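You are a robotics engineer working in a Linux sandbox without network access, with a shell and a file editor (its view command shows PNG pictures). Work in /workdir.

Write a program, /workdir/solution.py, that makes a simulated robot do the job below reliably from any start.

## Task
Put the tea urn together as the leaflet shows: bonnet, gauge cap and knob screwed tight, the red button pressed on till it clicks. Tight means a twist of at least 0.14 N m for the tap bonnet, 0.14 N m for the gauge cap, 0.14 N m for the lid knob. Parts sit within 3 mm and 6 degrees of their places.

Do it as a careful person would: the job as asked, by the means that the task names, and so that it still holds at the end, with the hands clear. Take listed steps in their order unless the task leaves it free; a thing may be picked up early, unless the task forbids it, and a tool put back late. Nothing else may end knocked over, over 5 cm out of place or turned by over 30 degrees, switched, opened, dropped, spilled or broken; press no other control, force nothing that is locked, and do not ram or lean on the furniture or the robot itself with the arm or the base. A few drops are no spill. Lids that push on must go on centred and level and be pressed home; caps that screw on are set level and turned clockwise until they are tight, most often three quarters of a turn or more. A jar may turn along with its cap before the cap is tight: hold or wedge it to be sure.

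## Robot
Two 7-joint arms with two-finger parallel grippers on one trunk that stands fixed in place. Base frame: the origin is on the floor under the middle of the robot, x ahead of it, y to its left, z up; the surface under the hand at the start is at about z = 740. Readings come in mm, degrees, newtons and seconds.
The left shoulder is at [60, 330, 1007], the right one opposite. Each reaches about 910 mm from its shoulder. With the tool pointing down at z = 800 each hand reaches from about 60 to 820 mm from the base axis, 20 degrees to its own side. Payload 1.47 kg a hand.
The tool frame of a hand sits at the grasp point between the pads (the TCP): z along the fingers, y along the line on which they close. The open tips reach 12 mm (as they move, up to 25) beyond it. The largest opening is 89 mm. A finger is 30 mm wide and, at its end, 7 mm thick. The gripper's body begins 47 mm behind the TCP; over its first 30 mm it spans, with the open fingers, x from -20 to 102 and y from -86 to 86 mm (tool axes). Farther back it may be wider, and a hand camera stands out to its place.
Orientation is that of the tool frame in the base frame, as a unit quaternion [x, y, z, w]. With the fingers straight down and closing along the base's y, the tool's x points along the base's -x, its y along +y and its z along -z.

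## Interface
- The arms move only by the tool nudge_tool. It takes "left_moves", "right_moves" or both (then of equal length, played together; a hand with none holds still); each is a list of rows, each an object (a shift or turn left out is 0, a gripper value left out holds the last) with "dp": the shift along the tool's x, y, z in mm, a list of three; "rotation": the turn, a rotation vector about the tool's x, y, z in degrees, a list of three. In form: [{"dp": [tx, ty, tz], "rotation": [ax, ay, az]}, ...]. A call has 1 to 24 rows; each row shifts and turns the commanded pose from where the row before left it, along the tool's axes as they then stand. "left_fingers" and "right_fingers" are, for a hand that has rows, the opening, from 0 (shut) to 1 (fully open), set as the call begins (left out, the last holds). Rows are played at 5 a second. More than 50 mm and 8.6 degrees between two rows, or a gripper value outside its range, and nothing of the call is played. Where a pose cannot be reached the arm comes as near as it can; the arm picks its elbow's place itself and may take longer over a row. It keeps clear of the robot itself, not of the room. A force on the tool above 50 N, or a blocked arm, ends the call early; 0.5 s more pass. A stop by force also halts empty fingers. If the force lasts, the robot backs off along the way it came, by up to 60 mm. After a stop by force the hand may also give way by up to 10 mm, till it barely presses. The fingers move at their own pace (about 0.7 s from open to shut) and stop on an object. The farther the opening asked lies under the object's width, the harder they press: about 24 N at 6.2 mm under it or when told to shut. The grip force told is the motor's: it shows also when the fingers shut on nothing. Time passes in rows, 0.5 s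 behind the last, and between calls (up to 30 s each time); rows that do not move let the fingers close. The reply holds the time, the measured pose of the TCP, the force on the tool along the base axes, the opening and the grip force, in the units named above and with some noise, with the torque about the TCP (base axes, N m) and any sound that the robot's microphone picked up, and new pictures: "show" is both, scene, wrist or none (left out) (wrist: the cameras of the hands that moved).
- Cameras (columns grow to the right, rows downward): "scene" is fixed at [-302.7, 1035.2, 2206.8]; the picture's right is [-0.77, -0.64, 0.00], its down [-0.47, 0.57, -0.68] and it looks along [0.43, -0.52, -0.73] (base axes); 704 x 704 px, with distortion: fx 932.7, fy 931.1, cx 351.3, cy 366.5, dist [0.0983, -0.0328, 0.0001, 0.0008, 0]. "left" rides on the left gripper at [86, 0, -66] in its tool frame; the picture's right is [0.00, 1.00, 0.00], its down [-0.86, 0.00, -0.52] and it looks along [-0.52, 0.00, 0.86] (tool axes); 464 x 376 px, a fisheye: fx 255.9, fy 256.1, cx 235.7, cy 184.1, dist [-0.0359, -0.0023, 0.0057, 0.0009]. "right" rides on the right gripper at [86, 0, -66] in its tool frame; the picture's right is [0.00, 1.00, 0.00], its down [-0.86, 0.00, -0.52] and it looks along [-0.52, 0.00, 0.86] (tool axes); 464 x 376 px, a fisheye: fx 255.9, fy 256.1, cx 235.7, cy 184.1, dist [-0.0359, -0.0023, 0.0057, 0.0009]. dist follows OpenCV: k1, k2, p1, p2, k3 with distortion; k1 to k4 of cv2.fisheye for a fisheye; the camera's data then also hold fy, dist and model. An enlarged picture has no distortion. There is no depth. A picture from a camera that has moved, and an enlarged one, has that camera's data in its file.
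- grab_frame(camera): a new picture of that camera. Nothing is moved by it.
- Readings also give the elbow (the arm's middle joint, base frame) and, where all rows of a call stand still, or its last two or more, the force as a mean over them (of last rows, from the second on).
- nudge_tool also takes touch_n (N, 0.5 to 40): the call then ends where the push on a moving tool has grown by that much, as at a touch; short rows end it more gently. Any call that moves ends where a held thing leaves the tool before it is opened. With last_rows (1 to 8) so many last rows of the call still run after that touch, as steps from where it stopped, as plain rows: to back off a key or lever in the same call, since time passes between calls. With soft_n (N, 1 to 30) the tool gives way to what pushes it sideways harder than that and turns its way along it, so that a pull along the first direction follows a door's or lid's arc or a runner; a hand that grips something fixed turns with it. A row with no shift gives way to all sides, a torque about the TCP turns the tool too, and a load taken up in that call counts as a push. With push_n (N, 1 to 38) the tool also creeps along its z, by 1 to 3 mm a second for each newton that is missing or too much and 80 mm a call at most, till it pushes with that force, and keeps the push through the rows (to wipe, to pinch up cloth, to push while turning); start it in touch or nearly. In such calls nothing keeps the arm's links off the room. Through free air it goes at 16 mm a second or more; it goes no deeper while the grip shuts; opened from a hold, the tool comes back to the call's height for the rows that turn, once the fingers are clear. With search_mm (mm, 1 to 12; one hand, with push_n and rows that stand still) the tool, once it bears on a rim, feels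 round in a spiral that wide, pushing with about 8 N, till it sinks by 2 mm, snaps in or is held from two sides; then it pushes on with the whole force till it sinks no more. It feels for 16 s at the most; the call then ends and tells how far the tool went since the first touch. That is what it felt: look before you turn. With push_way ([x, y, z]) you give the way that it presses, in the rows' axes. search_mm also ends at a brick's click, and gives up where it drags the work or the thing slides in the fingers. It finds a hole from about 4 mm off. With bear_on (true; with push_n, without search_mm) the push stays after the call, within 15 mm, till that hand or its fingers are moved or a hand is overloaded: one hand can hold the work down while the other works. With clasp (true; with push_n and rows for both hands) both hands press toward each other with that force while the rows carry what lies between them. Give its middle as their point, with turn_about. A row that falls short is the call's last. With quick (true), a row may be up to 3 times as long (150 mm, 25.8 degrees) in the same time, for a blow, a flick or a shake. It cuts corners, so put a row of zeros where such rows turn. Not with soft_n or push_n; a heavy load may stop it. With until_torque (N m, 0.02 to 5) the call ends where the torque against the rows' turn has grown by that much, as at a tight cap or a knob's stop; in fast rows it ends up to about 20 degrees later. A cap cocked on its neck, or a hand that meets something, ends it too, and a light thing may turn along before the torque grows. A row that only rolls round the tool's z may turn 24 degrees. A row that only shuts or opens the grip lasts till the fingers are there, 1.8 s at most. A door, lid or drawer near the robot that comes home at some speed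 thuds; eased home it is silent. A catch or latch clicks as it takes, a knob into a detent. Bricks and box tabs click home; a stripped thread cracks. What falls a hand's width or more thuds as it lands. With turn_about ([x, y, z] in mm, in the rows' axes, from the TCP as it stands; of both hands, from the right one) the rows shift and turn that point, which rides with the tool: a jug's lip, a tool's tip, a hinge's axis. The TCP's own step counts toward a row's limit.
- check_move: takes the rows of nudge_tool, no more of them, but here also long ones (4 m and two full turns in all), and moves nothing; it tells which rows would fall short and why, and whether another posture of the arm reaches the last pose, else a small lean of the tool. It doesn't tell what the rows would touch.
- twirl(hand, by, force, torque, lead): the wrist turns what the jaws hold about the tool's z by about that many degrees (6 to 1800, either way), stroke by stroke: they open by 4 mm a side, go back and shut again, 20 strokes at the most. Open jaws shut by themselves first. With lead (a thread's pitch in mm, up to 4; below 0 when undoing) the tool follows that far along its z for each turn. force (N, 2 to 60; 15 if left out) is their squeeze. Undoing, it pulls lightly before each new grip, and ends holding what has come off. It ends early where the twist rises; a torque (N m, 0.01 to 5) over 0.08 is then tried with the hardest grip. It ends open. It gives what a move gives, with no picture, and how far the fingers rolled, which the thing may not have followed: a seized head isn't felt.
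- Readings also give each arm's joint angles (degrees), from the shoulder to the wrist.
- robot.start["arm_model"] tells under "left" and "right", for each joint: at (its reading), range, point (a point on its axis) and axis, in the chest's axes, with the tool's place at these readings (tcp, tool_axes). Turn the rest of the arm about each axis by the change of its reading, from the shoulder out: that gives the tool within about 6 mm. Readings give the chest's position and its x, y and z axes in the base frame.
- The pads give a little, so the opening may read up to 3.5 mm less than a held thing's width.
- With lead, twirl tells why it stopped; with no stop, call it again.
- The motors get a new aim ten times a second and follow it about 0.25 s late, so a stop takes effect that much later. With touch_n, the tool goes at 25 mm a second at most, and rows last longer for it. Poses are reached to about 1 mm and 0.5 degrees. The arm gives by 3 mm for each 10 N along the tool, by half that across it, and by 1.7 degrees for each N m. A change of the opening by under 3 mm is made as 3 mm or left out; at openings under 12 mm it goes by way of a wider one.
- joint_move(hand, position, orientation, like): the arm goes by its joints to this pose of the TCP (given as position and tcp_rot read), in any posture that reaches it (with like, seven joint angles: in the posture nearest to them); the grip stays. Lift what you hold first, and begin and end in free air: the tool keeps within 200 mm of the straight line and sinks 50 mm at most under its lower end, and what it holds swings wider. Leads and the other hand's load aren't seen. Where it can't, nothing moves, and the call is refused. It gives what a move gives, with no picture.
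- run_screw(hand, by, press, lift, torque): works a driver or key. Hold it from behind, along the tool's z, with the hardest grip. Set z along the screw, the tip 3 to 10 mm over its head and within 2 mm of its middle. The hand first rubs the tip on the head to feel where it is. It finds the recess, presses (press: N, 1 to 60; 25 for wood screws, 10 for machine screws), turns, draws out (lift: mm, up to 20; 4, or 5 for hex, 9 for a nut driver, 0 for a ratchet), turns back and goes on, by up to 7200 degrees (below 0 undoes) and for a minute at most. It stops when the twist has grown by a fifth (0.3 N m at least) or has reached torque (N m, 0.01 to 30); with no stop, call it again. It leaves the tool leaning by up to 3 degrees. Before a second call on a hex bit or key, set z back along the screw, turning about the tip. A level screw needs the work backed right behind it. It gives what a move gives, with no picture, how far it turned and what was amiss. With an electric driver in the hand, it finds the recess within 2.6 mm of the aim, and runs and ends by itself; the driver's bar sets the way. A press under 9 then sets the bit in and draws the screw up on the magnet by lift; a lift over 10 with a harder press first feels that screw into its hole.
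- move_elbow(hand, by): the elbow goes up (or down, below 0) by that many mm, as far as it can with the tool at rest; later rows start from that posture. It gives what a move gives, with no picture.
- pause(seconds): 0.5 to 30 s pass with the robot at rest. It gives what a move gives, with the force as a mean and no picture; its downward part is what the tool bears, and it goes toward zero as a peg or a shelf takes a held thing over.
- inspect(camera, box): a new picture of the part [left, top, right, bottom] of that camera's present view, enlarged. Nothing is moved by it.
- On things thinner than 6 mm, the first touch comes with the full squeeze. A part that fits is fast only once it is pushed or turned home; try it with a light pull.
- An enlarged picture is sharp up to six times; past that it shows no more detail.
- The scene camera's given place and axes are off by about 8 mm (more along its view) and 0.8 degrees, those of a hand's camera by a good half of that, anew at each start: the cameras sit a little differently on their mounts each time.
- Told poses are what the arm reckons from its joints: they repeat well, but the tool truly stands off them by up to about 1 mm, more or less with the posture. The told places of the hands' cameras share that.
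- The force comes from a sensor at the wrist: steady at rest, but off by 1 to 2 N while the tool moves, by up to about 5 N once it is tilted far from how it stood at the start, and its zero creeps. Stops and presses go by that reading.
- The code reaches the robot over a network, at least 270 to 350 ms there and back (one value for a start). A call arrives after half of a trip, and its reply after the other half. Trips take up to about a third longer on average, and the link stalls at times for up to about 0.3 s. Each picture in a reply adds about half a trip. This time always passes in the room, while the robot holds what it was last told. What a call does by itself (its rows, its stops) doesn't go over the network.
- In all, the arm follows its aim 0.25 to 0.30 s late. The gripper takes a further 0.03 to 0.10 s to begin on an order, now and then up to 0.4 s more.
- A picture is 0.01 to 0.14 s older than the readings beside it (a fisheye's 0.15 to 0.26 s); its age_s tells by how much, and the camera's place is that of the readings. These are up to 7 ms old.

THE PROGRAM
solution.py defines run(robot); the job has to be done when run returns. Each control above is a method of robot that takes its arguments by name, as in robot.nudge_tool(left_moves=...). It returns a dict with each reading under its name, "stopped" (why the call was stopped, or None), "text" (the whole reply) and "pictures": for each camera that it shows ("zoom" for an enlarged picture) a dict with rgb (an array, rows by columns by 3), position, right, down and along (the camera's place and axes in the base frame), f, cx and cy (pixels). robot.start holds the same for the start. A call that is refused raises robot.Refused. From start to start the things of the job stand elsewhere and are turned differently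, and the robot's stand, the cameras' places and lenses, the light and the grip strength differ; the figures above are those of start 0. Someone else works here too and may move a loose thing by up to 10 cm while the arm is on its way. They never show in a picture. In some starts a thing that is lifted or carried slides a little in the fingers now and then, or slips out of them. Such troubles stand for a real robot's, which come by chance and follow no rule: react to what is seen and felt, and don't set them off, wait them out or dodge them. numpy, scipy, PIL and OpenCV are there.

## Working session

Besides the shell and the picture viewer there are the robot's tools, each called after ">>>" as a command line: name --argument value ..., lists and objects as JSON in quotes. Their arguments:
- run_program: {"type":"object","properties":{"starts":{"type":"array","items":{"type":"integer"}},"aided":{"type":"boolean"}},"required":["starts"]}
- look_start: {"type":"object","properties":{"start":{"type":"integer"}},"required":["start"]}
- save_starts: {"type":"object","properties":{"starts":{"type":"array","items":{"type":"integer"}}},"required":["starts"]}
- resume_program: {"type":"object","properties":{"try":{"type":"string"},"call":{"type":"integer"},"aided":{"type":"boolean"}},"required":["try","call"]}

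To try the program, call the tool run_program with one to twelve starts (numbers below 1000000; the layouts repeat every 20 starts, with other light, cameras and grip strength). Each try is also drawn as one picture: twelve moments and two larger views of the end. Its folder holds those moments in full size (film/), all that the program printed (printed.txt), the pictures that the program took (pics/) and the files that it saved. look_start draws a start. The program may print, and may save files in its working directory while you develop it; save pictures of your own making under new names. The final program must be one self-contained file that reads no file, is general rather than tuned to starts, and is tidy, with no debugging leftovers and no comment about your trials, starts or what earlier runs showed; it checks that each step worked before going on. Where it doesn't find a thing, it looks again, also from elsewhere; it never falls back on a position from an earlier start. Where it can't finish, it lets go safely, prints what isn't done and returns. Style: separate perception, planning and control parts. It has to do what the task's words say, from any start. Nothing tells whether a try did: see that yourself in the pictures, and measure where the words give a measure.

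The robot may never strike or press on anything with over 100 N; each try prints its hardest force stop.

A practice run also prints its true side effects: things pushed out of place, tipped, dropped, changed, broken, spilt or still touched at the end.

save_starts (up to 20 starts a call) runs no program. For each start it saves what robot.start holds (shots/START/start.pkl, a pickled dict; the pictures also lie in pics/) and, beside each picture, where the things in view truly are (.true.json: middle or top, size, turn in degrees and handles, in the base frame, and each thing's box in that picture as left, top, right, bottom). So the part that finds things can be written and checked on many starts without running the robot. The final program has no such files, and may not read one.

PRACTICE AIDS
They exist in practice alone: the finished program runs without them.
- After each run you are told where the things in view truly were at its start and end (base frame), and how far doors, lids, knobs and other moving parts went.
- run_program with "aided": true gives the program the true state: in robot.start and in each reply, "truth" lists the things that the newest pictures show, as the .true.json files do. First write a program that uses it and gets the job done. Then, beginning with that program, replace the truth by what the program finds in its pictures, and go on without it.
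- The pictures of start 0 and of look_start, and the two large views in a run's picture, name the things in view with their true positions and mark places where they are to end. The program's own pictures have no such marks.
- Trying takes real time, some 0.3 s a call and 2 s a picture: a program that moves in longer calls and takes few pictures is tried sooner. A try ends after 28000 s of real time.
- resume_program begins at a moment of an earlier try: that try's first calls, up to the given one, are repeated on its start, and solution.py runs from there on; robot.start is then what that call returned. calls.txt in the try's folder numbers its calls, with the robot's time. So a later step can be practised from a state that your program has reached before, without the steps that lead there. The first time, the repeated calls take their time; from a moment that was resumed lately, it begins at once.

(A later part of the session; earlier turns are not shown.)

```bash
cd /workdir; cat src/20_perception.py
```

```text
# ======================================================================================
# Perception: fitting the models' edges to pictures
# ======================================================================================

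def edge_field(image, floor):
    """The direction of the edge at each pixel, its angle doubled; about 1 long where the edge is clear."""
    dx, dy = (cv2.Sobel(image, cv2.CV_32F, *order, scale=1 / 8) for order in ((1, 0), (0, 1)))
    xx, yy, xy = ((a * b).sum(axis=2) for a, b in ((dx, dx), (dy, dy), (dx, dy)))
    return np.dstack([yy - xx, -2 * xy]) / (xx + yy + floor ** 2)[..., None]


def doubled(directions):
    """Directions in a plane, in the form in which an edge field holds them."""
    x, y = unit(directions).T
    return np.stack([x * x - y * y, 2 * x * y], axis=1)


class View:
    """One picture with its camera."""

    def __init__(self, picture, place, mount, blockers=()):
        self.rgb = picture["rgb"]
        self.fisheye = picture.get("model") == "fisheye"
        self.focal = np.array([picture["f"], picture.get("fy", picture["f"])])
        self.centre = np.array([picture["cx"], picture["cy"]])
        self.bend = picture.get("dist")
        self.told = shift(*place)
        self.told[:3, :3] = Rotation.from_matrix(np.stack([picture[k] for k in ("right", "down", "along")], 1)).as_matrix()
        self.pose = self.told @ mount
        self.blockers = list(blockers)
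        self.grain = 1.0 if self.fisheye else 1.6
        self.image = cv2.GaussianBlur(np.sqrt(self.rgb.astype(np.float32) * 255), (0, 0), 0.75 * self.grain)
        steps = np.linalg.norm(self.image[:, 1:] - self.image[:, :-1], axis=2)
        self.noise = max(float(np.percentile(steps, 35)), 0.3)
        self.blurs = {}

    def blurred_edges(self, blur):
        if blur not in self.blurs:
            self.blurs[blur] = cv2.GaussianBlur(edge_field(self.image, 3 * self.noise), (0, 0), blur)
        return self.blurs[blur]

    def pixels(self, points):
        """Where points given in the camera's frame show."""
        if self.fisheye:
            off = np.hypot(points[..., 0], points[..., 1]) + 1e-9
            angle = np.arctan2(off, points[..., 2])
            flat = points[..., :2] * (angle * np.polyval([*self.bend[::-1], 1], angle ** 2) / off)[..., None]
        else:
            flat = points[..., :2] / np.maximum(points[..., 2:], 1.0)
        return flat * self.focal + self.centre

    def project(self, points):
        return self.pixels(apply(inverse(self.pose), points))

    def inside(self, pixels, margin=3):
        height, width = self.rgb.shape[:2]
        within = (pixels > margin).all(-1) & (pixels < (width - 1 - margin, height - 1 - margin)).all(-1)
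        return within & (np.linalg.norm(pixels - self.centre, axis=-1) < 250) if self.fisheye else within

    def tint(self):
        """Each pixel's brightness, redness and blueness, counted from those of the blue table."""
        red, green, blue = cv2.split(np.log(cv2.GaussianBlur(self.rgb.astype(np.float32), (0, 0), 1.0) + 4))
        tint = np.dstack([green, red - green, blue - green])
        return tint - np.median(tint[abs(blue - red - np.percentile(blue - red, 88)) < 0.08], axis=0)

    def clear(self):
        """One for the pixels in which no blocker shows, else zero."""
        mask = np.ones(self.rgb.shape[:2], np.float32)
        for shape, pose in self.blockers:
            for solid in shape.solids:
                points = apply(inverse(self.pose) @ pose, solid.skin(15))
                points = points[unit(points)[:, 2] > 0.3]
                if len(points):
                    cv2.fillConvexPoly(mask, cv2.convexHull(self.pixels(points).astype(np.int32)), 0)
        return cv2.erode(mask, np.ones((5, 5), np.uint8))

    def edge_points(self, shape, pose):
        """The shape's edge points, in its own frame, that this view should show."""
        eye = apply(inverse(pose), place_of(self.pose))
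        rows = shape.outline(eye)
        rows = rows[self.inside(self.project(apply(pose, rows[:, :3])))]
        for blocker, where in [(shape, pose), *self.blockers]:
            back = inverse(where)
            rows = rows[~blocker.hides(apply(back @ pose, rows[:, :3]), apply(back, place_of(self.pose)))]
        return rows

    def nearest_edges(self, pixels, normals, reach):
        """How far along each normal the best edge lies, and how far it stands out of the noise."""
        offsets = np.arange(-reach - 1, reach + 1.01, 0.5) * self.grain
        spots = (pixels[:, None] + normals[:, None] * offsets[:, None]).astype(np.float32)
        along = np.stack([-normals[:, 1], normals[:, 0]], 1)[:, None].astype(np.float32) * self.grain
        profile = sum(cv2.remap(self.image, spots + k * along, None, cv2.INTER_CUBIC, borderMode=cv2.BORDER_REPLICATE)
                      for k in (-1, 0, 1)) / 3
        slope = np.linalg.norm(profile[:, 2:] - profile[:, :-2], axis=2) / self.grain
        before, here, after, offsets = slope[:, :-2], slope[:, 1:-1], slope[:, 2:], offsets[2:-2]
        merit = here * (here >= after) * (here > before) * np.exp(-0.5 * (offsets / (0.6 * reach * self.grain)) ** 2)
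        best = np.arange(len(pixels)), merit.argmax(axis=1)
        fine = 0.25 * (before[best] - after[best]) / np.minimum(before[best] - 2 * here[best] + after[best], -1e-6)
        found = merit[best] > 0
        return (offsets[best[1]] / self.grain + fine) * found, here[best] * found / self.noise


@dataclass
class Fit:
    values: np.ndarray
    support: float   # the share of the edge points that lie on an edge in the picture
    count: int = 0

    @property
    def merit(self):
        return self.count * (self.support - 0.5)


def fit_edges(sightings, model, spread, values, reaches):
    """Finds the values for which the shapes' edges lie on the edges in the pictures.

    Sightings are pairs of view and shape. model(values) sets the views' poses, if it has a say in
    them, and gives each shape's pose. The values are expected within their spread around zero.
    """
    def project(trial, ahead=0.0):
        return [view.project(apply(pose, rows[:, :3] + ahead * rows[:, 3:])) / view.grain
                for (view, _), pose, rows in zip(sightings, model(trial), edges)]

    for reach in reaches:
        edges = [view.edge_points(shape, pose) for (view, shape), pose in zip(sightings, model(values))]
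        if sum(map(len, edges)) < 12:
            return Fit(values, 0.0)
        pixels = project(values)
        normals = [unit(ahead - here)[:, ::-1] * (1, -1) for here, ahead in zip(pixels, project(values, 0.1))]
        found = [view.nearest_edges(here * view.grain, normal, reach)
                 for (view, _), here, normal in zip(sightings, pixels, normals) if len(here)]
        offsets, strengths = (np.concatenate(column) for column in zip(*found))
        pixels, normals = np.vstack(pixels), np.vstack(normals)
        slopes = np.stack([((np.vstack(project(values + step)) - pixels) * normals).sum(1) / 0.01
                           for step in 0.01 * np.eye(len(values))], axis=1)
        trust = np.clip(strengths / 3 - 0.6, 0, 1)
        step = np.zeros(len(values))
        for _ in range(6):
            misses = offsets - slopes @ step
            weights = trust / (1 + (misses / (0.25 * reach)) ** 2) ** 2
            normal_matrix = slopes.T @ (slopes * weights[:, None]) + np.diag(spread ** -2)
            step = np.linalg.solve(normal_matrix, slopes.T @ (weights * offsets) - values / spread ** 2)
        values = values + step
    model(values)
    return Fit(values, float(np.mean(trust * (abs(misses) < 0.6 * reach))), len(trust))


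def sweep(view, shape, model, spread, grid, blur):
    """For each row of the grid, in spreads, how well the shape's edges run along edges in the picture."""
    pose = model(0 * spread)
    rows = view.edge_points(shape, pose)
    if len(rows) < 12:
        return np.zeros(len(grid))
    pixels = view.project(apply(pose, rows[:, :3]))
    ways = doubled(view.project(apply(pose, rows[:, :3] + 0.1 * rows[:, 3:])) - pixels)
    slopes = np.stack([view.project(apply(model(values), rows[:, :3])) - pixels for values in np.diag(spread)])
    spots = (pixels + np.tensordot(grid, slopes, 1)).astype(np.float32)
    return (cv2.remap(view.blurred_edges(blur), spots, None, cv2.INTER_LINEAR) * ways).sum(axis=2).mean(axis=1)


def scan(view, shape, model, spread):
    """Of a grid of values, the ones at which most of the shape's edges run along edges in the picture."""
    points = view.edge_points(shape, model(0 * spread))[:, :3]
    if len(points) < 12:
        return 0 * spread
    pixels = view.project(apply(model(0 * spread), points))
    spans = np.array([norm(view.project(apply(model(values), points)) - pixels) for values in np.diag(spread)])
    spans, step = spans / math.sqrt(len(points)), 1.5 * view.grain
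    while np.prod(2 * (3 * spans // step) + 1) > 9000:
        step *= 1.1
    grid = np.array(list(itertools.product(*(np.arange(-(3 * span // step), 3 * span // step + 1) * step / span for span in spans))))
    scores = sweep(view, shape, model, spread, grid, step / 2)
    return grid[np.argmax(scores / max(scores.max(), 1e-3) - 0.02 * (grid ** 2).sum(axis=1))] * spread


def refine(views, shape, pose, spread, pivot=(0, 0, 0)):
    """Fits a shape's pose and tells the share of its edges that show.

    The spread tells how far it may shift along its own axes and turn about them, at the pivot.
    """
    free = np.flatnonzero(spread)
    spread = np.array(spread, float)[free]

    def moved(values):
        return pose @ about(pivot, nudge(np.eye(6)[free].T @ values))

    fit = fit_edges([(view, shape) for view in views], lambda values: [moved(values)] * len(views), spread,
                    scan(views[0], shape, moved, spread), (6, 4, 3, 2, 1.5))
    return moved(fit.values), fit.support


# Brightness, redness and blueness of surfaces, counted from the table's.
PALETTE = {"table": (0, 0, 0), "grey": (0.1, 0.2, -0.18), "black": (-0.6, 0.18, -0.15),
           "red": (-0.5, 1.1, -0.2), "blue": (-0.3, -0.3, 0.3), "green": (0, 0, -0.9)}


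def likeness(tint, colour):
    """How sure it is that a tint is of this colour rather than of another one."""
    odds = {name: np.exp(-np.linalg.norm((tint - values) * (0.4, 1, 1), axis=-1) / 0.05) for name, values in PALETTE.items()}
    return odds[colour] / sum(odds.values())


class Chart:
    """Several views, laid onto level planes over a patch of the table."""

    def __init__(self, views, low, high, step):
        self.views, self.step = views, step
        self.x, self.y = (np.arange(low[i], high[i], 4 * step)[:, None] + step * np.arange(4) for i in range(2))
        self.nodes = np.meshgrid(self.x.mean(axis=1), self.y.mean(axis=1))
        self.x, self.y = self.x.ravel(), self.y.ravel()
        self.clears, self.tints = [view.clear() for view in views], [view.tint() for view in views]
        self.planes = {}

    def laid(self, layers, height):
        """For each view, its layer on the plane at this height, and how well it sees each spot."""
        nodes = np.dstack([*self.nodes, np.full_like(self.nodes[0], TABLE + height)])
        for view, layer, clear in zip(self.views, layers, self.clears):
            pixels = view.project(nodes)
            near = view.inside(pixels, 6) * np.minimum(1, 450 / np.linalg.norm(nodes - place_of(view.pose), axis=2)) ** 3
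            pixels, near = (cv2.resize(coarse.astype(np.float32), None, fx=4, fy=4) for coarse in (pixels, near))
            flat, seen = (cv2.remap(image, pixels, None, cv2.INTER_LINEAR) for image in (layer, clear))
            yield flat, (seen * near)[..., None]

    def edges(self, height):
        if height not in self.planes:
            total, count = 0.0, 0.15
            for view, (flat, weight) in zip(self.views, self.laid([view.image for view in self.views], height)):
                total, count = total + weight * edge_field(flat, 4 * view.noise), count + weight
            self.planes[height] = total / count
        return self.planes[height]

    def mean(self, layers, height):
        total, count = 0.0, 0.02
        for flat, weight in self.laid(layers, height):
            total, count = total + weight * flat.reshape(*weight.shape[:2], -1), count + weight
        return total / count

    @cached_property
    def bare(self):
        """Where at least one view shows the table itself."""
        return np.any([(np.linalg.norm(flat[..., 1:], axis=2) < 0.1) & (weight[..., 0] > 0.1)
                       for flat, weight in self.laid(self.tints, 0)], axis=0)

    def cover(self, height):
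        """For each spot on the plane at this height, the share of the views that show something other than the table."""
        return self.mean([(np.linalg.norm(tint[..., 1:], axis=2) > 0.07).astype(np.float32) for tint in self.tints], height)[..., 0]

    def busyness(self):
        """For each spot just over the table, how clearly the views show an edge there."""
        return self.mean([np.linalg.norm(edge_field(view.image, 4 * view.noise), axis=2) for view in self.views], 10)[..., 0]

    def backdrop(self, things):
        """What newcomers show against later on: the table's cover, its edges, and where these things stand."""
        return self.cover(6), cv2.GaussianBlur(self.busyness(), (0, 0), 1), self.footprints(things, 6)

    def patches(self, gain, near):
        """The middles of the patches that have a high gain, those first that are clear and near this point."""
        new = cv2.morphologyEx((gain > 0.2).astype(np.uint8), cv2.MORPH_OPEN, np.ones((3, 3), np.uint8))
        count, labels = cv2.connectedComponents(cv2.morphologyEx(new, cv2.MORPH_CLOSE, np.ones((11, 11), np.uint8)))
        found = []
        for patch in (labels == number for number in range(1, count)):
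            if gain[patch].max() > 0.4:
                column, row = cv2.minAreaRect(cv2.findNonZero(patch.astype(np.uint8)))[0]
                middle = np.array([self.x[0] + column * self.step, self.y[0] + row * self.step, TABLE])
                found.append((np.sum(gain[patch] ** 4) * math.exp(-norm((middle - near)[:2]) / 100), middle))
        return [middle for _, middle in sorted(found, key=lambda pair: -pair[0])]

    def newcomers(self, backdrop, things, blockers, near):
        """Where something new shows in any way, even on top of these things, and where it covers the table between them."""
        cover, busyness, stood = backdrop
        taken, hidden = self.footprints(things, 3), self.footprints(blockers, 6)
        cover, busyness = (cv2.dilate(layer, np.ones((5, 5), np.uint8))
                           for layer in (np.minimum(cover, 1 - 0.55 * stood.astype(np.float32)), busyness * (taken | ~stood)))
        covered = (self.cover(6) - cover) * ~taken
        busier = cv2.GaussianBlur(self.busyness() - busyness, (0, 0), 2) * ~hidden
        return self.patches(np.maximum(covered, 2 * busier), near), self.patches(covered, near)

    def footprints(self, things, margin):
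        """Where these things stand, with a margin round each."""
        mask = np.zeros(self.bare.shape, np.uint8)
        for solid, pose in ((solid, pose) for shape, pose in things for solid in shape.solids):
            cells = (apply(pose, solid.skin(8))[:, :2] - (self.x[0], self.y[0])) / self.step
            outline = cv2.convexHull(cells.astype(np.int32))
            cv2.polylines(cv2.fillConvexPoly(mask, outline, 1), [outline], True, 1, int(2 * margin / self.step))
        return mask > 0

    def ground(self, covered):
        covered = covered.astype(np.uint8)
        outside, inside = (cv2.distanceTransform(mask, cv2.DIST_L2, 3) for mask in (1 - covered, covered))
        return Ground(np.minimum(outside - inside, 1000) * self.step, (self.x[0], self.y[0]), self.step)

    def unknown(self, things):
        """The ground that something other than these things covers, and the ground that is not on the table."""
        bare = cv2.morphologyEx(self.bare.astype(np.uint8), cv2.MORPH_OPEN, np.ones((15, 15), np.uint8))
        table = cv2.fillConvexPoly(0 * bare, cv2.convexHull(cv2.findNonZero(bare)), 1)
        covered = ((table > bare) & ~self.footprints(things, 25)).astype(np.uint8)
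        return self.ground(cv2.morphologyEx(covered, cv2.MORPH_OPEN, np.ones((21, 21), np.uint8))), self.ground(1 - table)

    def gather(self, layer, offsets, weights):
        """For each spot, the weighted sum of the layer at these offsets from it."""
        cells = np.round(offsets[:, :2] / self.step).astype(int)
        half = abs(cells).max()
        kernel = np.zeros((2 * half + 1, 2 * half + 1), np.float32)
        np.add.at(kernel, tuple((cells + half).T[::-1]), weights)
        return cv2.filter2D(layer.astype(np.float32), -1, kernel, borderType=cv2.BORDER_CONSTANT)

    def match(self, shape, yaw=0.0):
        """For each spot, how well the shape's level edges would fit if it stood there."""
        rows = shape.outline(500 * UP)
        rows = rows[(abs(rows[:, 5]) < 0.1) & ~shape.hides(rows[:, :3], 500 * UP)]
        places, ways = apply(turn(z=yaw), rows[:, :3]), doubled(apply(turn(z=yaw), rows[:, 3:])[:, :2])
        heights = np.round(places[:, 2])
        return sum(self.gather(self.edges(height)[..., i], places[heights == height], ways[heights == height, i])
                   for height in np.unique(heights) for i in range(2)) / len(rows)

    def spot(self, row, column):
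        return shift(self.x[column], self.y[row], TABLE)

    def peaks(self, scores, count):
        """Rows and columns of the highest local peaks."""
        peaks = np.argwhere(scores >= cv2.dilate(scores, np.ones((15, 15), np.uint8)))
        return peaks[np.argsort(-scores[tuple(peaks.T)])[:count]]


def find_rim(views, low, high, step):
    """Where the urn stands, roughly."""
    chart = Chart(views, low, high, step)
    return chart.spot(*chart.peaks(chart.match(RIM), 1)[0])


def rate_spots(chart, part):
    """For each spot, how well the part would fit there, and at which yaw."""
    scores, yaws = chart.match(part.sign), np.zeros(chart.bare.shape, np.uint8)
    for yaw in range(6, 180 if part.oblong else 90 if part.stands else 0, 6):
        match = chart.match(part.sign, yaw)
        yaws[match > scores], scores = yaw, np.maximum(match, scores)
    around = circle(np.hypot(*part.sign.skin()[:, :2].T).max() + 9, 0)
    scores *= np.minimum(1, 0.25 + chart.gather(chart.bare, around, 1 / len(around)))
    if part.colour:
        tint = cv2.GaussianBlur(chart.mean(chart.tints, 0.7 * part.height), (0, 0), 0.3 * part.radius / chart.step)
        scores *= 0.25 + 0.75 * likeness(tint, part.colour)
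    elif part.sign.size < 20:   # too small for its edges alone: it also has to be a speck on the bare table
        speck = cv2.GaussianBlur(chart.cover(part.height / 2), (0, 0), 0.4 * part.radius / chart.step)
        scores = np.sqrt(np.maximum(scores, 0) * speck) * (1 - chart.gather(speck, 1.15 * around, 1 / len(around))) ** 2
    return scores.astype(np.float32), yaws


def share_out(chart, ratings):
    """Gives each part one of the likely spots, each spot once. Tells the pose of its sign and its score."""
    spots, reach = [], int(12 / chart.step)
    for peak in itertools.chain(*zip(*(chart.peaks(scores, 8) for scores, _ in ratings.values()))):
        if all(norm(peak - spot) > 2 * reach for spot in spots):
            spots.append(peak)

    def best_near(scores, spot):
        low = np.maximum(spot - reach, 0)
        window = scores[low[0]:spot[0] + reach + 1, low[1]:spot[1] + reach + 1]
        return tuple(low + np.unravel_index(window.argmax(), window.shape))

    merits = np.array([[scores[best_near(scores, spot)] for spot in spots] for scores, _ in ratings.values()])
    for index, choice in zip(*linear_sum_assignment(-merits ** 2)):
        part, (scores, yaws) = list(ratings.items())[index]
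        cell = best_near(scores, spots[choice])
        yield part, chart.spot(*cell) @ turn(z=float(yaws[cell])), scores[cell]


def find_parts(chart, parts, known, misses):
    """The poses of those parts that show, the large ones being looked for first.

    Known things cover their ground. Misses are pairs of a part and a place where it turned out not to be.
    """
    found, known = {}, list(known)
    for large, least in (True, 0.35), (False, 0.2):
        ratings = {part: rate_spots(chart, part) for part in parts if (part.sign.size > 40) == large}
        for part, (scores, _) in ratings.items():
            scores[chart.footprints(known, 8)] = 0
            scores[chart.footprints([(SPRING, pose) for missed, pose in misses if missed is part], 8)] *= 0.6
        for part, pose, score in share_out(chart, ratings) if ratings else ():
            log('spot', part.name, '%.2f' % score, place_of(pose)[:2])
            if score > least:
                found[part] = pose @ shift(z=part.stands)
                known.append((part.sign, pose))
    return found


def calibrate(views, urn):
    """How a camera sits on its mount, and where the urn stands, from views of the urn from all sides."""
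    def model(values):
        for view in views:
            view.pose = view.told @ nudge(values[:6])
        return [urn @ nudge([*values[6:8], 0, 0, 0, values[8]])] * len(views)

    def guess(depth):
        """First values, from where the rim shows in each view if the camera sits this much farther ahead."""
        start = depth * np.eye(9)[2]
        model(start)
        rims = [find_rim([view], place_of(urn) - 140, place_of(urn) + 140, 2.0) for view in views]
        slopes = [np.hstack([-(inverse(urn) @ view.told)[:2, :3], np.zeros((2, 3)), np.eye(2, 3)]) for view in views]
        misses = [place_of(inverse(urn) @ rim)[:2] for rim in rims]
        return start + np.linalg.lstsq(np.vstack(slopes), np.concatenate(misses), rcond=0.05)[0]

    spread, fits = np.array([6, 6, 10, 0.6, 0.6, 0.6, 20, 20, 2]), []
    for depth in 0, -11, 11, -22, 22:
        fits.append(fit_edges([(view, URN) for view in views], model, spread, guess(depth), (14, 12, 10, 8, 6, 4, 3, 2, 1.5, 1.5)))
        log('   calfit', depth, fits[-1].values, '%.2f' % fits[-1].support)
        if fits[-1].support > 0.75:
            break
    fit = max(fits, key=lambda fit: fit.support)
    return nudge(fit.values[:6]), model(fit.values)[0], fit.support


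def find_in_hand(view, part, expected, tool):
    """The pose of a held part, which may have slid or swivelled between the pads; None if it doesn't show."""
    pads = apply(inverse(expected) @ tool, (0, 0, 15))
    swivel = 1.0 * (part.oblong or abs(pads[1]) > 10)
    as_taken, support = refine([view], part.shape, expected, (1.5, 1.0, 0.3, 0.7, 1, swivel), pads)
    slid, more = refine([view], part.shape, expected, (3, 0.7, 3, 0, 5, 0), pads)
    slid, more = refine([view], part.shape, slid, (1.0, 0.5, 1.0, 0.7, 2, swivel), pads)
    log('   inhand', part.name, '%.2f %.2f' % (support, more), place_of(inverse(expected) @ slid), rotation_of(inverse(expected) @ slid))
    if max(support, more) < 0.3:
        return None
    return slid if more > support + 0.12 else as_taken


def guess_lying(views, part, point, tilt, roll):
    """The three likeliest poses of a part that lies this way up, its middle near a point on the ground."""
    reach, guesses, chosen = np.full(2, 10 + 0.15 * part.shape.size), [], {}
    grid = np.array(list(itertools.product(np.linspace(-1, 1, 25), repeat=2)))
    blur = norm(np.diff(views[0].project([point, point + (*reach, 0)]), axis=0)) / 30
    for yaw in range(0, 360 if tilt % 180 or roll else 180 if part.oblong else 1, 6):
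        pose = shift(*point) @ turn(z=yaw) @ part.lying(tilt, roll)
        scores = sum(sweep(view, part.all_round, lambda values: shift(*values) @ pose, reach, grid, blur) for view in views)
        guesses.append((scores.max(), yaw, shift(*reach * grid[scores.argmax()]) @ pose))
    for _, yaw, pose in sorted(guesses, key=lambda guess: -guess[0]):
        if all(abs(wrap(yaw - other)) > 25 for other in chosen):
            chosen[yaw] = pose
    return list(chosen.values())[:3]


def fit_lying(views, part, guess):
    """Fits a part's pose in all six ways. Each view may be off by a little on its own."""
    def moved(values):
        return about(apply(guess, (0, 0, part.height / 2)), nudge(values)) @ guess

    def model(values):
        pose = moved(values)
        return [shift(*view.pose[:3, :2] @ aside) @ pose for view, aside in zip(views, values[6:].reshape(-1, 2))]

    spread = np.array([2, 2, 3, 6, 6, 6] + [0.3, 0.3] * len(views))
    fit = fit_edges([(view, part.all_round) for view in views], model, spread, 0 * spread, (10, 8, 6, 4, 3, 3))
    log('   lying', round(tilt_of(guess)), round(yaw_of(guess)), '%.0f %.2f' % (fit.merit, fit.support), fit.values)
    return moved(fit.values), fit


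def best_lying(views, part, point, ways):
    """The best fit of a part that lies one of these ways up near this point on the ground."""
    for _ in range(3):
        fits = [fit_lying(views, part, guess) for way in ways for guess in guess_lying(views, part, point, *way)]
        pose, fit = max(fits, key=lambda pair: pair[1].merit)
        before, point = point, np.array([*apply(pose, (0, 0, part.height / 2))[:2], point[2]])
        if norm(point - before) < (6 + 0.08 * part.shape.size if fit.support > 0.85 else 2):
            break
    return pose, fit


def find_lying(views, part, point):
    """The pose of a part that lies any way up near this point on the ground, and the share of its edges that show."""
    pose, fit = best_lying(views, part, point, [(tilt, 0) for tilt in (*part.tilts, *part.leans)])
    if fit.support < 0.85 and not part.leans:
        pose, fit = max((pose, fit), best_lying(views, part, point, part.propped), key=lambda pair: pair[1].merit)
    if pose[2, 2] > 0 and part.shape.size * norm(pose[:2, 2]) < 2.5:
        pose = shift(*place_of(pose)) @ turn(z=yaw_of(pose))
    lowest = apply(pose, part.skin)[:, 2].min() - TABLE
    log('   found', part.name, apply(pose, (0, 0, part.height / 2)), 'tilt %.0f low %.1f sup %.2f' % (tilt_of(pose), lowest, fit.support))
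    return shift(z=-lowest * (abs(lowest) < 3)) @ pose, fit.support * (lowest > -3.5 and fit.count > 60)
```

```bash
cd /workdir; cat src/50_job.py
```

```text
# ======================================================================================
# The job
# ======================================================================================

# Where a hand looks the table over from: how far ahead, how far to its own side, how high, and its yaw.
OVERVIEW = [(325, 205, 330, 0), (440, 120, 330, 90), (620, 120, 330, 90), (685, 300, 330, 180), (620, 520, 330, 270), (415, 520, 330, 270)]
STATIONS = {"left": np.array(OVERVIEW), "right": np.array([*OVERVIEW, (520, 0, 390, 0), (400, 0, 390, 0)])}
DETOURS = [(0, 0, 0, 0), (-35, -35, 0, 20), (-20, 45, 0, 35)]
# Where it looks at the urn from to learn how its camera sits: how far ahead of the urn, and its yaw.
AROUND_URN = [(-90, 0), (-20, 0), (0, 90), (0, 180)]
SURE, LIKELY = 0.75, 0.62   # shares of a part's edges that show in a close look
MOVES, FAILURES = 16, 7   # how often one part may be gone for, and how often that may go wrong
LOOKS = 3   # how often a held part is lined up before it is put back


class Job:
    """Finds the urn and its parts, and fits one part after the other."""

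    def __init__(self, robot):
        self.hands = {side: Hand(robot, side) for side in ("right", "left")}
        self.arms = {side: hand.arm for side, hand in self.hands.items()}
        self.hand = self.hands["right"]
        bases = [(ARM_BASE, shift(*arm.shoulder[:2], TABLE)) for arm in self.arms.values()]
        self.room = Room([(PLATFORM, shift(z=TABLE)), *bases])
        self.calibrated = set()
        self.backdrop = None
        self.misses = []     # parts, each with a pose at which a close look didn't show it
        self.grip = None
        self.origin = None   # where the held part was taken from

    # Looking around

    def park(self, hand):
        hand.travel(self.room, shift(290, 520 * hand.arm.sign, 1110) @ attitude(90 * hand.arm.sign))

    def call_on(self, side):
        """The hand of this side, with the other one out of its way."""
        for hand in self.hands.values():
            if hand.side != side:
                self.park(hand)
        self.hand = self.hands[side]
        return self.hand

    def look_from(self, stations):
        """Views from these places and yaws, or from as near to them as the arm gets."""
        hand, views = self.hand, []
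        for place, yaw in stations:
            pose = within_reach(hand.arm, shift(*place) @ attitude(yaw * hand.arm.sign))
            if pose is not None:
                hand.travel(self.room, pose, opening=FULL_OPENING)
                hand.rest()
                views.append(hand.frame())
        return views

    def find_urn(self, overview):
        """Finds the urn and, from it, how the camera of the working hand sits."""
        room = self.room
        urn = find_rim(overview, (250, -350), (850, 350), 4.0) if room.urn is None else room.urn
        views = self.look_from((apply(urn, (ahead, ahead / 3, 345)), yaw) for ahead, yaw in AROUND_URN)
        mount, urn, support = calibrate(views, urn)
        log('cal', place_of(mount), rotation_of(mount), place_of(urn), yaw_of(urn), support)
        if support < 0.62:
            raise Trouble("the urn's edges don't show clearly")
        self.hand.mount, room.urn = mount, urn if room.urn is None else blend(room.urn, urn, 0.5)
        self.calibrated.add(self.hand.side)

    def survey(self, detour):
        """Looks the table over with both hands and notes where the parts stand whose place isn't known."""
        room, views = self.room, []
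        for side in sorted(self.hands, key=lambda side: side != self.hand.side):
            hand = self.call_on(side)
            overview = self.look_from(((x, y * hand.arm.sign, TABLE + z), yaw) for x, y, z, yaw in STATIONS[side] + detour)
            if side not in self.calibrated:
                self.find_urn(overview)
            for view in overview:
                view.pose = view.told @ hand.mount
                view.blockers += room.blockers()
            views += overview
        chart = Chart(views, (100, -760), (940, 720), 1.5)
        wanted = [part for part in PARTS if part not in room.fitted and part not in room.loose]
        if GAUGE_TUBE in wanted:
            room.holder = None
        found = find_parts(chart, wanted, room.things(), self.misses)
        room.loose.update(found)
        if GAUGE_TUBE in found:
            room.holder = found[GAUGE_TUBE] @ shift(z=-GAUGE_TUBE.stands)
        clutter, room.brink = chart.unknown(room.things())
        room.clutter = clutter.shared_with(room.clutter)
        if self.backdrop is None:
            self.backdrop = chart.backdrop(room.things())
        return chart

    def examine(self, part, place):
        """Looks at a place on the table from several sides. Tells how the part may lie there, and how surely it does."""
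        room, size, views, place = self.room, part.shape.size, [], self.room.ground_at(place)
        side, looks = plan_looks(self.arms, room, place, 85 + 0.8 * size)
        for tool in looks:
            self.call_on(side).travel(room, tool, opening=FULL_OPENING)
            self.hand.rest()
            views.append(self.hand.close_up(place + circle(0.7 * size + 25, 0)[:, :3]))
            views[-1].blockers += room.around(place)
        pose, support = find_lying(views, part, place) if views else (None, 0.0)
        if support < SURE:
            self.misses.append((part, shift(*place)))
            if views and clearance(room.things(), apply(pose, part.skin), 1.0) < -2.5:
                return pose, 0.0
        return pose, support

    def look_for(self, part, places, lost_at):
        """Notes the part at the first of these places where it surely lies, or else at the likeliest. Tells whether it did."""
        best = LIKELY
        for place in places:
            pose, support = self.examine(part, place)
            support -= np.clip((norm((place - lost_at)[:2]) - 250) / 2000, 0, 0.2)
            if support > best:
                best, likeliest = support, pose
            if best > SURE:
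                break
        if best > LIKELY:
            self.room.loose[part] = likeliest
        return best > LIKELY

    def search(self, part):
        """Finds a part that isn't where it was. What was taken for another part may turn out to be this one."""
        room, lost_at = self.room, place_of(self.hand.pose)
        for detour in DETOURS:
            chart = self.survey(detour)
            guesses = [place_of(room.loose.pop(part)) - part.stands * UP] if part in room.loose else []
            changed, covered = ([place for place in places if room.is_open(place)]
                                for places in chart.newcomers(self.backdrop, room.things(), room.blockers(), lost_at))
            log('search', part.name, guesses, changed, covered)
            if self.look_for(part, apart([*changed[:1], *guesses, *covered[:1], *changed[1:4]], 25), lost_at):
                return
            if detour is not DETOURS[-1]:
                room.loose.clear()
        raise Impasse(f"the {part.name} is not to be seen on the table")

    def locate(self, part):
        """The part's pose by a close look, or None if it isn't where it was last seen."""
        expected, view = self.room.loose[part], self.hand.frame()
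        view.blockers += self.room.around(place_of(expected), part)
        seen, support = refine([view], part.shape, expected, (3, 3, 0, 0, 0, 4 * part.oblong))
        confirmed = any(missed is part and norm(place_of(pose) - place_of(expected)) < 10 for missed, pose in self.misses)
        if support > (0.22 if confirmed else 0.35):
            return seen
        self.misses.append((part, expected))
        return None

    # Taking and setting down

    def approach(self, part, spent):
        """Brings a hand over the part. Gives the plan for it, with its grasp set right by a close look if it stands."""
        room = self.room
        for _ in range(3):
            plans = plan_part(self.arms, room, part, spent)
            if not plans:
                del room.loose[part]
                raise Trouble(f"no hand can take the {part.name} where it is")
            plan, expected = plans[spent % len(plans)], room.loose[part]
            log('plan', part.name, plan.side, 'pitch %.0f -> %.0f' % (180 - tilt_of(plan.grasp), 180 - tilt_of(plan.release)), 'yaw %.0f -> %.0f' % (wrap(yaw_of(plan.grasp) + 180), wrap(yaw_of(plan.release) + 180)), 'risk %.0f cost %.0f' % (plan.risk, plan.cost), 'tilt %.0f' % tilt_of(expected), 'final' if plan.final else ('to', place_of(plan.release @ inverse(plan.in_part)), round(tilt_of(plan.release @ inverse(plan.in_part)))))
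            self.call_on(plan.side).travel(room, shift(z=start_height(part, expected)) @ plan.grasp, opening=plan.opening)
            seen = self.locate(part) if is_upright(expected) else expected
            if seen is None:
                del room.loose[part]
                raise Trouble(f"the {part.name} is not where it was seen")
            room.loose[part] = seen
            if mismatch(expected, seen) < 7:
                break
        return replace(plan, grasp=seen @ inverse(expected) @ plan.grasp)

    def pick(self, part, plan):
        hand, pose = self.hand, self.room.loose[part]
        if is_upright(pose):
            above = shift(z=part.height - part.floor + 10) @ plan.grasp
            hand.probe(line(hand.aim, above, 5) + line(above, plan.grasp, 4), 4.0)
        else:
            del self.room.loose[part]
            hand.sink_to(plan.grasp, 4)
        if mismatch(hand.pose, plan.grasp) > 2.5:
            raise Trouble(f"the fingers didn't get down beside the {part.name}")
        hand.set_fingers(0)
        log('   gap', hand.gap, hand.squeeze, hand.force)
        held = inverse(hand.pose) @ plan.grasp @ inverse(plan.in_part)
        held[1, 3] = inverse(plan.in_part)[1, 3]
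        self.grip = Grip(hand, part, held, plan.width if plan.final or plan.play == PLAY else hand.gap + 1)
        self.grip.make_sure()
        self.origin = self.grip.pose
        self.room.loose.pop(part, None)
        hand.rise_to(hand.aim[2, 3] + start_height(part, pose))

    def set_down(self, pose):
        """Lets the held part go at this pose, on the table or in its holder, and notes how it comes to rest."""
        grip, hand, part, room = self.grip, self.hand, self.grip.part, self.room
        stays_upright = is_upright(self.origin) and is_upright(pose)
        in_holder = stays_upright and room.holder is not None and norm((pose - room.holder)[:2, 3]) < 15
        above = shift(z=(look_height(part) if stays_upright else SIDE_RISE) + 40 * in_holder) @ grip.tool_for(pose)
        hand.carry(room, above, grip.load)
        grip.make_sure()
        if in_holder:
            self.look_at_grip([])
            grip.pass_gate(yaw_of(pose), np.array([*pose[:2, 3], TABLE + HOLDER_TOP]), part.stands, part.stands - 6)
        else:
            hand.sink_to(shift(z=-3) @ grip.tool_for(pose), 11)
        rests = shift(*grip.pose[:2, 3], TABLE + part.stands * in_holder) @ turn(z=yaw_of(pose))
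        middle = np.array([*apply(grip.pose, (0, 0, part.height / 2))[:2], TABLE])
        log('   set down', place_of(grip.pose), hand.stopped, hand.force)
        grip.let_go(3.5)
        grip.let_go(PLAY if stays_upright else SIDE_PLAY)
        self.grip = None
        hand.rise_to(above[2, 3])
        if stays_upright:
            room.loose[part] = rests
        else:
            self.look_for(part, [middle], middle)

    # Fitting

    def look_at_grip(self, around):
        """Looks at the held part and at these points. Notes how it sits in the fingers, and gives the view."""
        grip, hand, part = self.grip, self.hand, self.grip.part
        view = hand.close_up(np.vstack([apply(grip.pose, part.skin), *around]))
        grip.make_sure()
        pose = find_in_hand(view, part, grip.pose, hand.pose)
        if pose is None:
            raise Trouble(f"the {part.name} doesn't sit in the fingers as it was taken")
        pads = apply(inverse(grip.held), (0, 0, 15))
        askew = shift(*-apply(inverse(hand.pose) @ pose, pads)[1] * hand.pose[:3, 1])   # the pads centre it, so the camera is off
        view.pose, pose = askew @ view.pose, askew @ pose
        hand.mount = blend(hand.mount, inverse(view.told) @ view.pose, 0.5)
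        slid, grip.held = mismatch(grip.pose @ shift(*pads), pose @ shift(*pads)), inverse(hand.pose) @ pose
        log('   askew', place_of(askew), 'slid %.1f' % slid)
        if slid > 9:
            raise Trouble(f"the {part.name} has slid in the fingers")
        return view

    def line_up(self):
        """Looks at the held part and at its gates. Gives the points where the two will meet."""
        part, room = self.grip.part, self.room
        view = self.look_at_grip([apply(room.urn @ shift(*gate.place), gate.shape.outline(500 * UP)[:, :3]) for gate in part.gates])
        view.blockers += [(part.shape, self.grip.pose), (URN, room.urn)]
        view.blockers += [(other.shape, room.site(other)) for other in room.fitted if other.site != part.gates[0].place]
        points = []
        for gate in part.gates:
            expected = room.urn @ shift(*gate.place)
            seen, support = refine([view], gate.shape, expected, (2, 2, 0, 0, 0, 0))
            off = (support > 0.4) * place_of(seen - expected)
            points.append(apply(room.urn, (*part.site[:2], gate.level)) + off)
            if not any(gate.place):   # a feature of the urn itself, which may have slid a little
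                room.urn = shift(*off / 2) @ room.urn
        return points

    def bring_down(self, hover, facing):
        """Lowers the held part from where it hovers. If it finds no way down, it goes up for a new look."""
        grip, hand, part = self.grip, self.hand, self.grip.part
        for looks_left in reversed(range(LOOKS)):
            hand.move(hover, 20)
            points = self.line_up()
            if part is DRIP_PAN:
                points[0] -= 8 * self.room.urn[:3, 0]
            hand.move(grip.tool_for(foot_pose(facing, points[0], part.over)), 15)
            hand.sounds.clear()
            try:
                return grip.hinge_in(facing, points[0]) if part is DRIP_GRID else grip.lower(facing, points)
            except Trouble as trouble:
                if not (looks_left and grip.holds):
                    raise
                print(f"{part.name}: {trouble}")
                log('TROUBLE', part.name, trouble)
                hand.rise_to(hand.aim[2, 3] + part.over - grip.foot)

    def seat(self, hover, facing):
        """Brings the held part onto its seat and makes it fast there."""
        grip, part = self.grip, self.grip.part
        self.bring_down(hover, facing)
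        if grip.foot > part.rest + 3:
            grip.press(8)
        if abs(grip.foot - part.rest) > 3.5:
            raise Trouble(f"the {part.name} rests {grip.foot - part.rest:.0f} mm above its seat")
        if part.oblong:
            grip.slide_to(self.room.site(part))
        elif part.snaps:
            grip.snap_on()
        elif part.thread:
            Screwing(grip, self.room).run()

    def fit(self, plan):
        """Takes the held part to its site, makes it fast and looks whether it stays there."""
        grip, hand, part = self.grip, self.hand, self.grip.part
        hover, mishap = hover_pose(part, plan.release), None
        hand.carry(self.room, shift(*part.entry) @ hover, grip.load)
        try:
            self.seat(hover, yaw_of(plan.release @ inverse(plan.in_part)))
        except Trouble as trouble:
            mishap = trouble
        stuck = mishap is not None and grip.holds and grip.is_fast()
        if mishap is None or stuck or not grip.holds:
            grip.let_go()
            self.grip = None
        hand.rise_to(hand.aim[2, 3] + part.over - grip.foot)
        if part.oblong:
            hand.move(shift(*part.entry) @ hover, 20)
        if stuck and part.fastens:
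            raise Impasse(str(mishap))
        if self.grip is not None:
            raise mishap
        self.check(part, mishap)

    def look_at_site(self, part):
        """The pose of the part at its site, or None if it shows there neither from where the hand is nor from higher up."""
        hand, site = self.hand, self.room.site(part)
        for rise in 0, 25:
            hand.rise_to(hand.aim[2, 3] + rise)
            view = hand.close_up(apply(site, part.skin))
            view.blockers += self.room.fixed()
            seen, support = refine([view], part.shape, site, (1.5, 1.5, 3, 0, 0, 2 * part.oblong))
            log('CHECK', part.name, place_of(inverse(site) @ seen), '%.2f' % support)
            if support > 0.3:
                return seen
        return None

    def check(self, part, mishap):
        """Counts the part as fitted if it shows in its place. One that has to be made fast can't have fallen into it."""
        seen = self.look_at_site(part)
        if seen is None:
            raise mishap or Trouble(f"the {part.name} doesn't show at its site")
        off = place_of(seen - self.room.site(part))
        if norm(off) > 5.5 or (mishap and part.fastens):
            if part.fastens and not mishap:
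                raise Impasse(f"the {part.name} is fast {norm(off):.0f} mm from its place")
            self.room.loose[part] = seen
            raise mishap or Trouble(f"the {part.name} lies {norm(off):.0f} mm from its place")
        self.room.fitted.append(part)

    def recover(self):
        """Puts back what the hand still holds, or else opens it."""
        hand, grip = self.hand, self.grip
        if grip is not None and grip.holds:
            for pose in [self.origin, *free_spots(self.room, grip.part)[:3]]:
                try:
                    return self.set_down(pose)
                except Trouble as trouble:
                    print(f"{grip.part.name}: {trouble}")
                    if not grip.holds:
                        break
        if hand.squeeze > 8:
            hand.set_fingers(hand.gap + 10)
        self.grip = None

    def work_on(self, part):
        """Goes for a part until it is fitted, in another way after every second try from the same place."""
        failures, places = 0, []
        for _ in range(MOVES):
            try:
                if part not in self.room.loose:
                    self.search(part)
                places.append(place_of(self.room.loose[part]))
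                plan = self.approach(part, sum(norm(place - places[-1]) < 25 for place in places[:-1]) // 2)
                self.pick(part, plan)
                if plan.final:
                    return self.fit(plan)
                self.set_down(plan.release @ inverse(plan.in_part))
            except Trouble as trouble:
                print(f"{part.name}: {trouble}")
                log('TROUBLE', part.name, trouble)
                self.recover()
                failures += 1
                if failures == FAILURES:
                    break
        raise Impasse(f"the {part.name} could not be fitted")

    def take_stock(self):
        """Finds the urn and the parts, from other places again if the first look doesn't do."""
        for hand in self.hands.values():
            hand.rise_to(TABLE + 390)
        for detour in DETOURS:
            try:
                return self.survey(detour)
            except Trouble as trouble:
                print(f"Looking around: {trouble}")
        raise Impasse("the urn is not to be seen")

    def assemble(self):
        self.take_stock()
        for part in PARTS:
            self.work_on(part)

    def finish(self):
        for hand in self.hands.values():
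            self.park(hand)


def run(robot):
    job = Job(robot)
    for stage in job.assemble, job.finish:
        try:
            stage()
        except (Trouble, Impasse) as reason:
            print(f"Stopped: {reason}.")
    left = [part.name for part in PARTS if part not in job.room.fitted]
    print(f"Not done: {', '.join(left)}." if left else "The urn is put together.")
```

```bash
cd /workdir; grep -n "def is_open" -A12 src/30_planning.py; grep -n "class Room" -A75 src/30_planning.py | head -110; ls runs | tail -15
```

```text
129:    def is_open(self, point):
130-        """Whether this point is on the table and clear of the clutter."""
131-        return min(self.clutter.distance(point[None]), self.brink.distance(point[None]) + 10) > 0
132-
133-    def crowding(self, points):
134-        """Grows as these points come near the clutter."""
135-        low = points[points[:, 2] < TABLE + 290]
136-        gaps = self.clutter.distance(low) + 0.22 * (low[:, 2] - TABLE)
137-        return (max(0.0, 45 - gaps.min(initial=45)) / 10) ** 2
138-
139-
140-def clearance(things, points, enough):
141-    """How far these points stay from the things; it tells no more than enough."""
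91:class Room:
92-    """What is known to stand where."""
93-    stand: list                                 # shapes and poses of the robot's own fixed parts
94-    urn: np.ndarray = None
95-    holder: np.ndarray = None
96-    loose: dict = field(default_factory=dict)   # part: pose
97-    fitted: list = field(default_factory=list)
98-    clutter: Ground = None                      # things that are no part of the job
99-    brink: Ground = None                        # the table's edges
100-
101-    def site(self, part):
102-        return self.urn @ shift(*part.site)
103-
104-    def ceiling(self):
105-        """Above this height the air is free everywhere."""
106-        return TABLE + 25 + max([270] + [part.site[2] + part.height for part in self.fitted])
107-
108-    def fixed(self):
109-        """Shapes and poses of the urn, of the parts in it, and of the tube's holder."""
110-        things = [(URN, self.urn), (HOLDER, self.holder), *((part.shape, self.site(part)) for part in self.fitted)]
111-        return [(shape, pose) for shape, pose in things if pose is not None]
112-
113-    def blockers(self):
114-        """What hides the table and the urn's plate from view."""
115-        return [(BODY, self.urn), *((part.shape, self.site(part)) for part in self.fitted)]
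116-
117-    def things(self, but=None):
118-        return self.fixed() + [(part.shape, pose) for part, pose in self.loose.items() if part is not but]
119-
120-    def around(self, point, but=None):
121-        """The things that may hide this point from a hand's camera."""
122-        return [(shape, pose) for shape, pose in self.things(but) if norm((place_of(pose) - point)[:2]) < shape.size + 80]
123-
124-    def ground_at(self, point):
125-        """The point over this one that lies on the table or on something flat."""
126-        points = [np.array([*point[:2], TABLE + rise]) for rise in range(14)]
127-        return next((trial for trial in points if clearance(self.things(), trial[None] + 0.5 * UP, 1.0) > 0), points[0])
128-
129-    def is_open(self, point):
130-        """Whether this point is on the table and clear of the clutter."""
131-        return min(self.clutter.distance(point[None]), self.brink.distance(point[None]) + 10) > 0
132-
133-    def crowding(self, points):
134-        """Grows as these points come near the clutter."""
135-        low = points[points[:, 2] < TABLE + 290]
136-        gaps = self.clutter.distance(low) + 0.22 * (low[:, 2] - TABLE)
137-        return (max(0.0, 45 - gaps.min(initial=45)) / 10) ** 2
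138-
139-
140-def clearance(things, points, enough):
141-    """How far these points stay from the things; it tells no more than enough."""
142-    for shape, pose in things:
143-        near = points[np.linalg.norm(points - pose[:3, 3], axis=1) < shape.size + enough]
144-        if len(near):
145-            enough = min(enough, shape.distance(apply(inverse(pose), near)).min())
146-    return enough
147-
148-
149-def leeway(arm, room, joints, points, but):
150-    """How far the forearm and these points of the hand stay from all known things."""
151-    things = room.things(but)
152-    return min(clearance(things + room.stand, points, 30.0), clearance(things, arm.forearm(joints), 80.0) - 50)
153-
154-
155-@dataclass
156-class Plan:
157-    """How one hand takes a part and where it lets it go."""
158-    side: str
159-    width: float
160-    play: float              # by how much the fingers open wider than that as they come down
161-    in_part: np.ndarray
162-    grasp: np.ndarray
163-    release: np.ndarray
164-    risk: float              # the cost of taking the part
165-    cost: float
166-    final: bool = True       # if not, the part is set down on the table, from where it can be taken better
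035_start97
035_start98
035_start99
036_start100
036_start101
036_start102
036_start103
036_start104
036_start105
036_start106
036_start107
036_start111
036_start112
036_start114
036_start115
```

```bash
cd /workdir; grep -h "^ *found\|search\|TROUBLE" runs/036*114*/printed.txt | head -60
```

```text
(no output)
```

```bash
cd /workdir; ls runs/036_start114 | head -30; grep -h "found\|search\|TROUBLE" runs/036_start114/*.txt | cut -c1-330 | head -50
```

```text
calls.txt
film
film.png
fit_075_1.jpg
fit_075_1.pkl
fit_087_2.jpg
fit_087_2.pkl
fit_087_3.jpg
fit_087_3.pkl
fit_087_4.jpg
fit_087_4.pkl
fit_087_5.jpg
fit_087_5.pkl
fit_097_6.jpg
fit_097_6.pkl
fit_102_7.jpg
fit_102_7.pkl
fit_115_10.jpg
fit_115_10.pkl
fit_115_11.jpg
fit_115_11.pkl
fit_115_8.jpg
fit_115_8.pkl
fit_115_9.jpg
fit_115_9.pkl
fit_128_12.jpg
fit_128_12.pkl
fit_133_13.jpg
fit_133_13.pkl
fit_143_14.jpg
TROUBLE gauge tube the gauge tube meets something 128 mm above the table
TROUBLE gauge tube the gauge tube meets something 129 mm above the table
TROUBLE gauge tube the gauge tube meets something 129 mm above the table
TROUBLE lid knob it slipped out of the fingers
search lid knob [array([751. ,  24.5, 740. ])] [array([748.23,  26.86, 740.  ]), array([935.5, 104. , 740. ]), array([ 607.75, -641.5 ,  740.  ]), array([ 763.75, -744.25,  740.  ]), array([ 348.25, -751.  ,  740.  ])] [array([751.  ,  25.25, 740.  ]), array([935.5, 104. , 740. ]), array([ 607.75, -641.5 ,  740.  ]), array([ 763
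   found lid knob [748.65  24.76 752.14] tilt 0 low 1.1 sup 1.00
   found lid knob [ 606.5  -673.53  761.4 ] tilt 68 low 0.7 sup 0.60
   found lid knob [ 787.25 -778.53  761.08] tilt 112 low 0.3 sup 0.77
search lid knob [array([749.5,  24.5, 740. ])] [array([748.75,  23.  , 740.  ]), array([901.75,  59.75, 740.  ]), array([837.44, 115.08, 740.  ]), array([ 710.79, -717.44,  740.  ]), array([ 545.49, -711.23,  740.  ]), array([ 916.17, -604.87,  740.  ]), array([ 810.25, -739.  ,  740.  ]), array([ 875.5, -608.5,  740. ])] [array
   found lid knob [749.01  24.93 751.88] tilt 0 low 0.9 sup 1.00
   found lid knob [ 676.48 -702.67  760.29] tilt 72 low -0.1 sup 0.81
search lid knob [array([749.5,  24.5, 740. ])] [array([754.04,  23.33, 740.  ]), array([909.28,  48.71, 740.  ]), array([895.75, 244.25, 740.  ]), array([ 631.  , -448.75,  740.  ]), array([ 706.47, -695.62,  740.  ]), array([ 273.97, -533.23,  740.  ]), array([ 491.5 , -592.75,  740.  ]), array([ 562.7 , -652.93,  740.  ]), arr
   found lid knob [871.98  63.57 757.87] tilt 89 low -0.3 sup 0.23
    self.search(part)
  File "solution.py", line 2206, in search
```

```bash
cd /workdir; ls runs/036_start114/state_* | tail -3; cat tools/ld.py | head -40; grep -h "^ *found" runs/0[23]*/log.txt 2>/dev/null | wc -l; ls runs/036_start114/*.txt
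```

```text
runs/036_start114/state_787_surveyed.b64
runs/036_start114/state_889_surveyed.b64
runs/036_start114/state_982_surveyed.b64
"""load(run, state) -> G, arms, room"""
import glob,pickle,base64,zlib,numpy as np,cv2
def source():
    G={'__name__':'sol'}; exec(compile(''.join(open(f).read() for f in sorted(glob.glob('/workdir/src/[0-9]*.py'))),'src','exec'),G); G['log']=lambda *a:None
    np.set_printoptions(precision=1,suppress=True,linewidth=170); return G
def load(G,path):
    st=pickle.loads(zlib.decompress(base64.b64decode(open(path).read()))); S=int(path.split('start')[1].split('/')[0])%20
    start=dict(pickle.load(open(f'/workdir/shots/{S}/start.pkl','rb')),arm_model=st['start']['arm_model'])
    arms={k:G['Arm'](start,k) for k in ('right','left')}; sh=G['shift']; by={p.name:p for p in G['PARTS']}
    room=G['Room']([(G['PLATFORM'],sh(z=740)),*[(G['ARM_BASE'],sh(*a.shoulder[:2],740)) for a in arms.values()]])
    room.urn=st['urn']; room.loose={by[k]:v for k,v in st['loose'].items()}; room.fitted=[by[k] for k in st['fitted']]; room.holder=st['holder']
    room.clutter,room.brink=(st[k] and G['Ground'](cv2.resize(st[k][0].astype(np.float32),None,fx=4,fy=4),st[k][1],st[k][2]/4) for k in ('clutter','brink'))
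    return arms,room
550
runs/036_start114/calls.txt
runs/036_start114/log.txt
runs/036_start114/printed.txt
```

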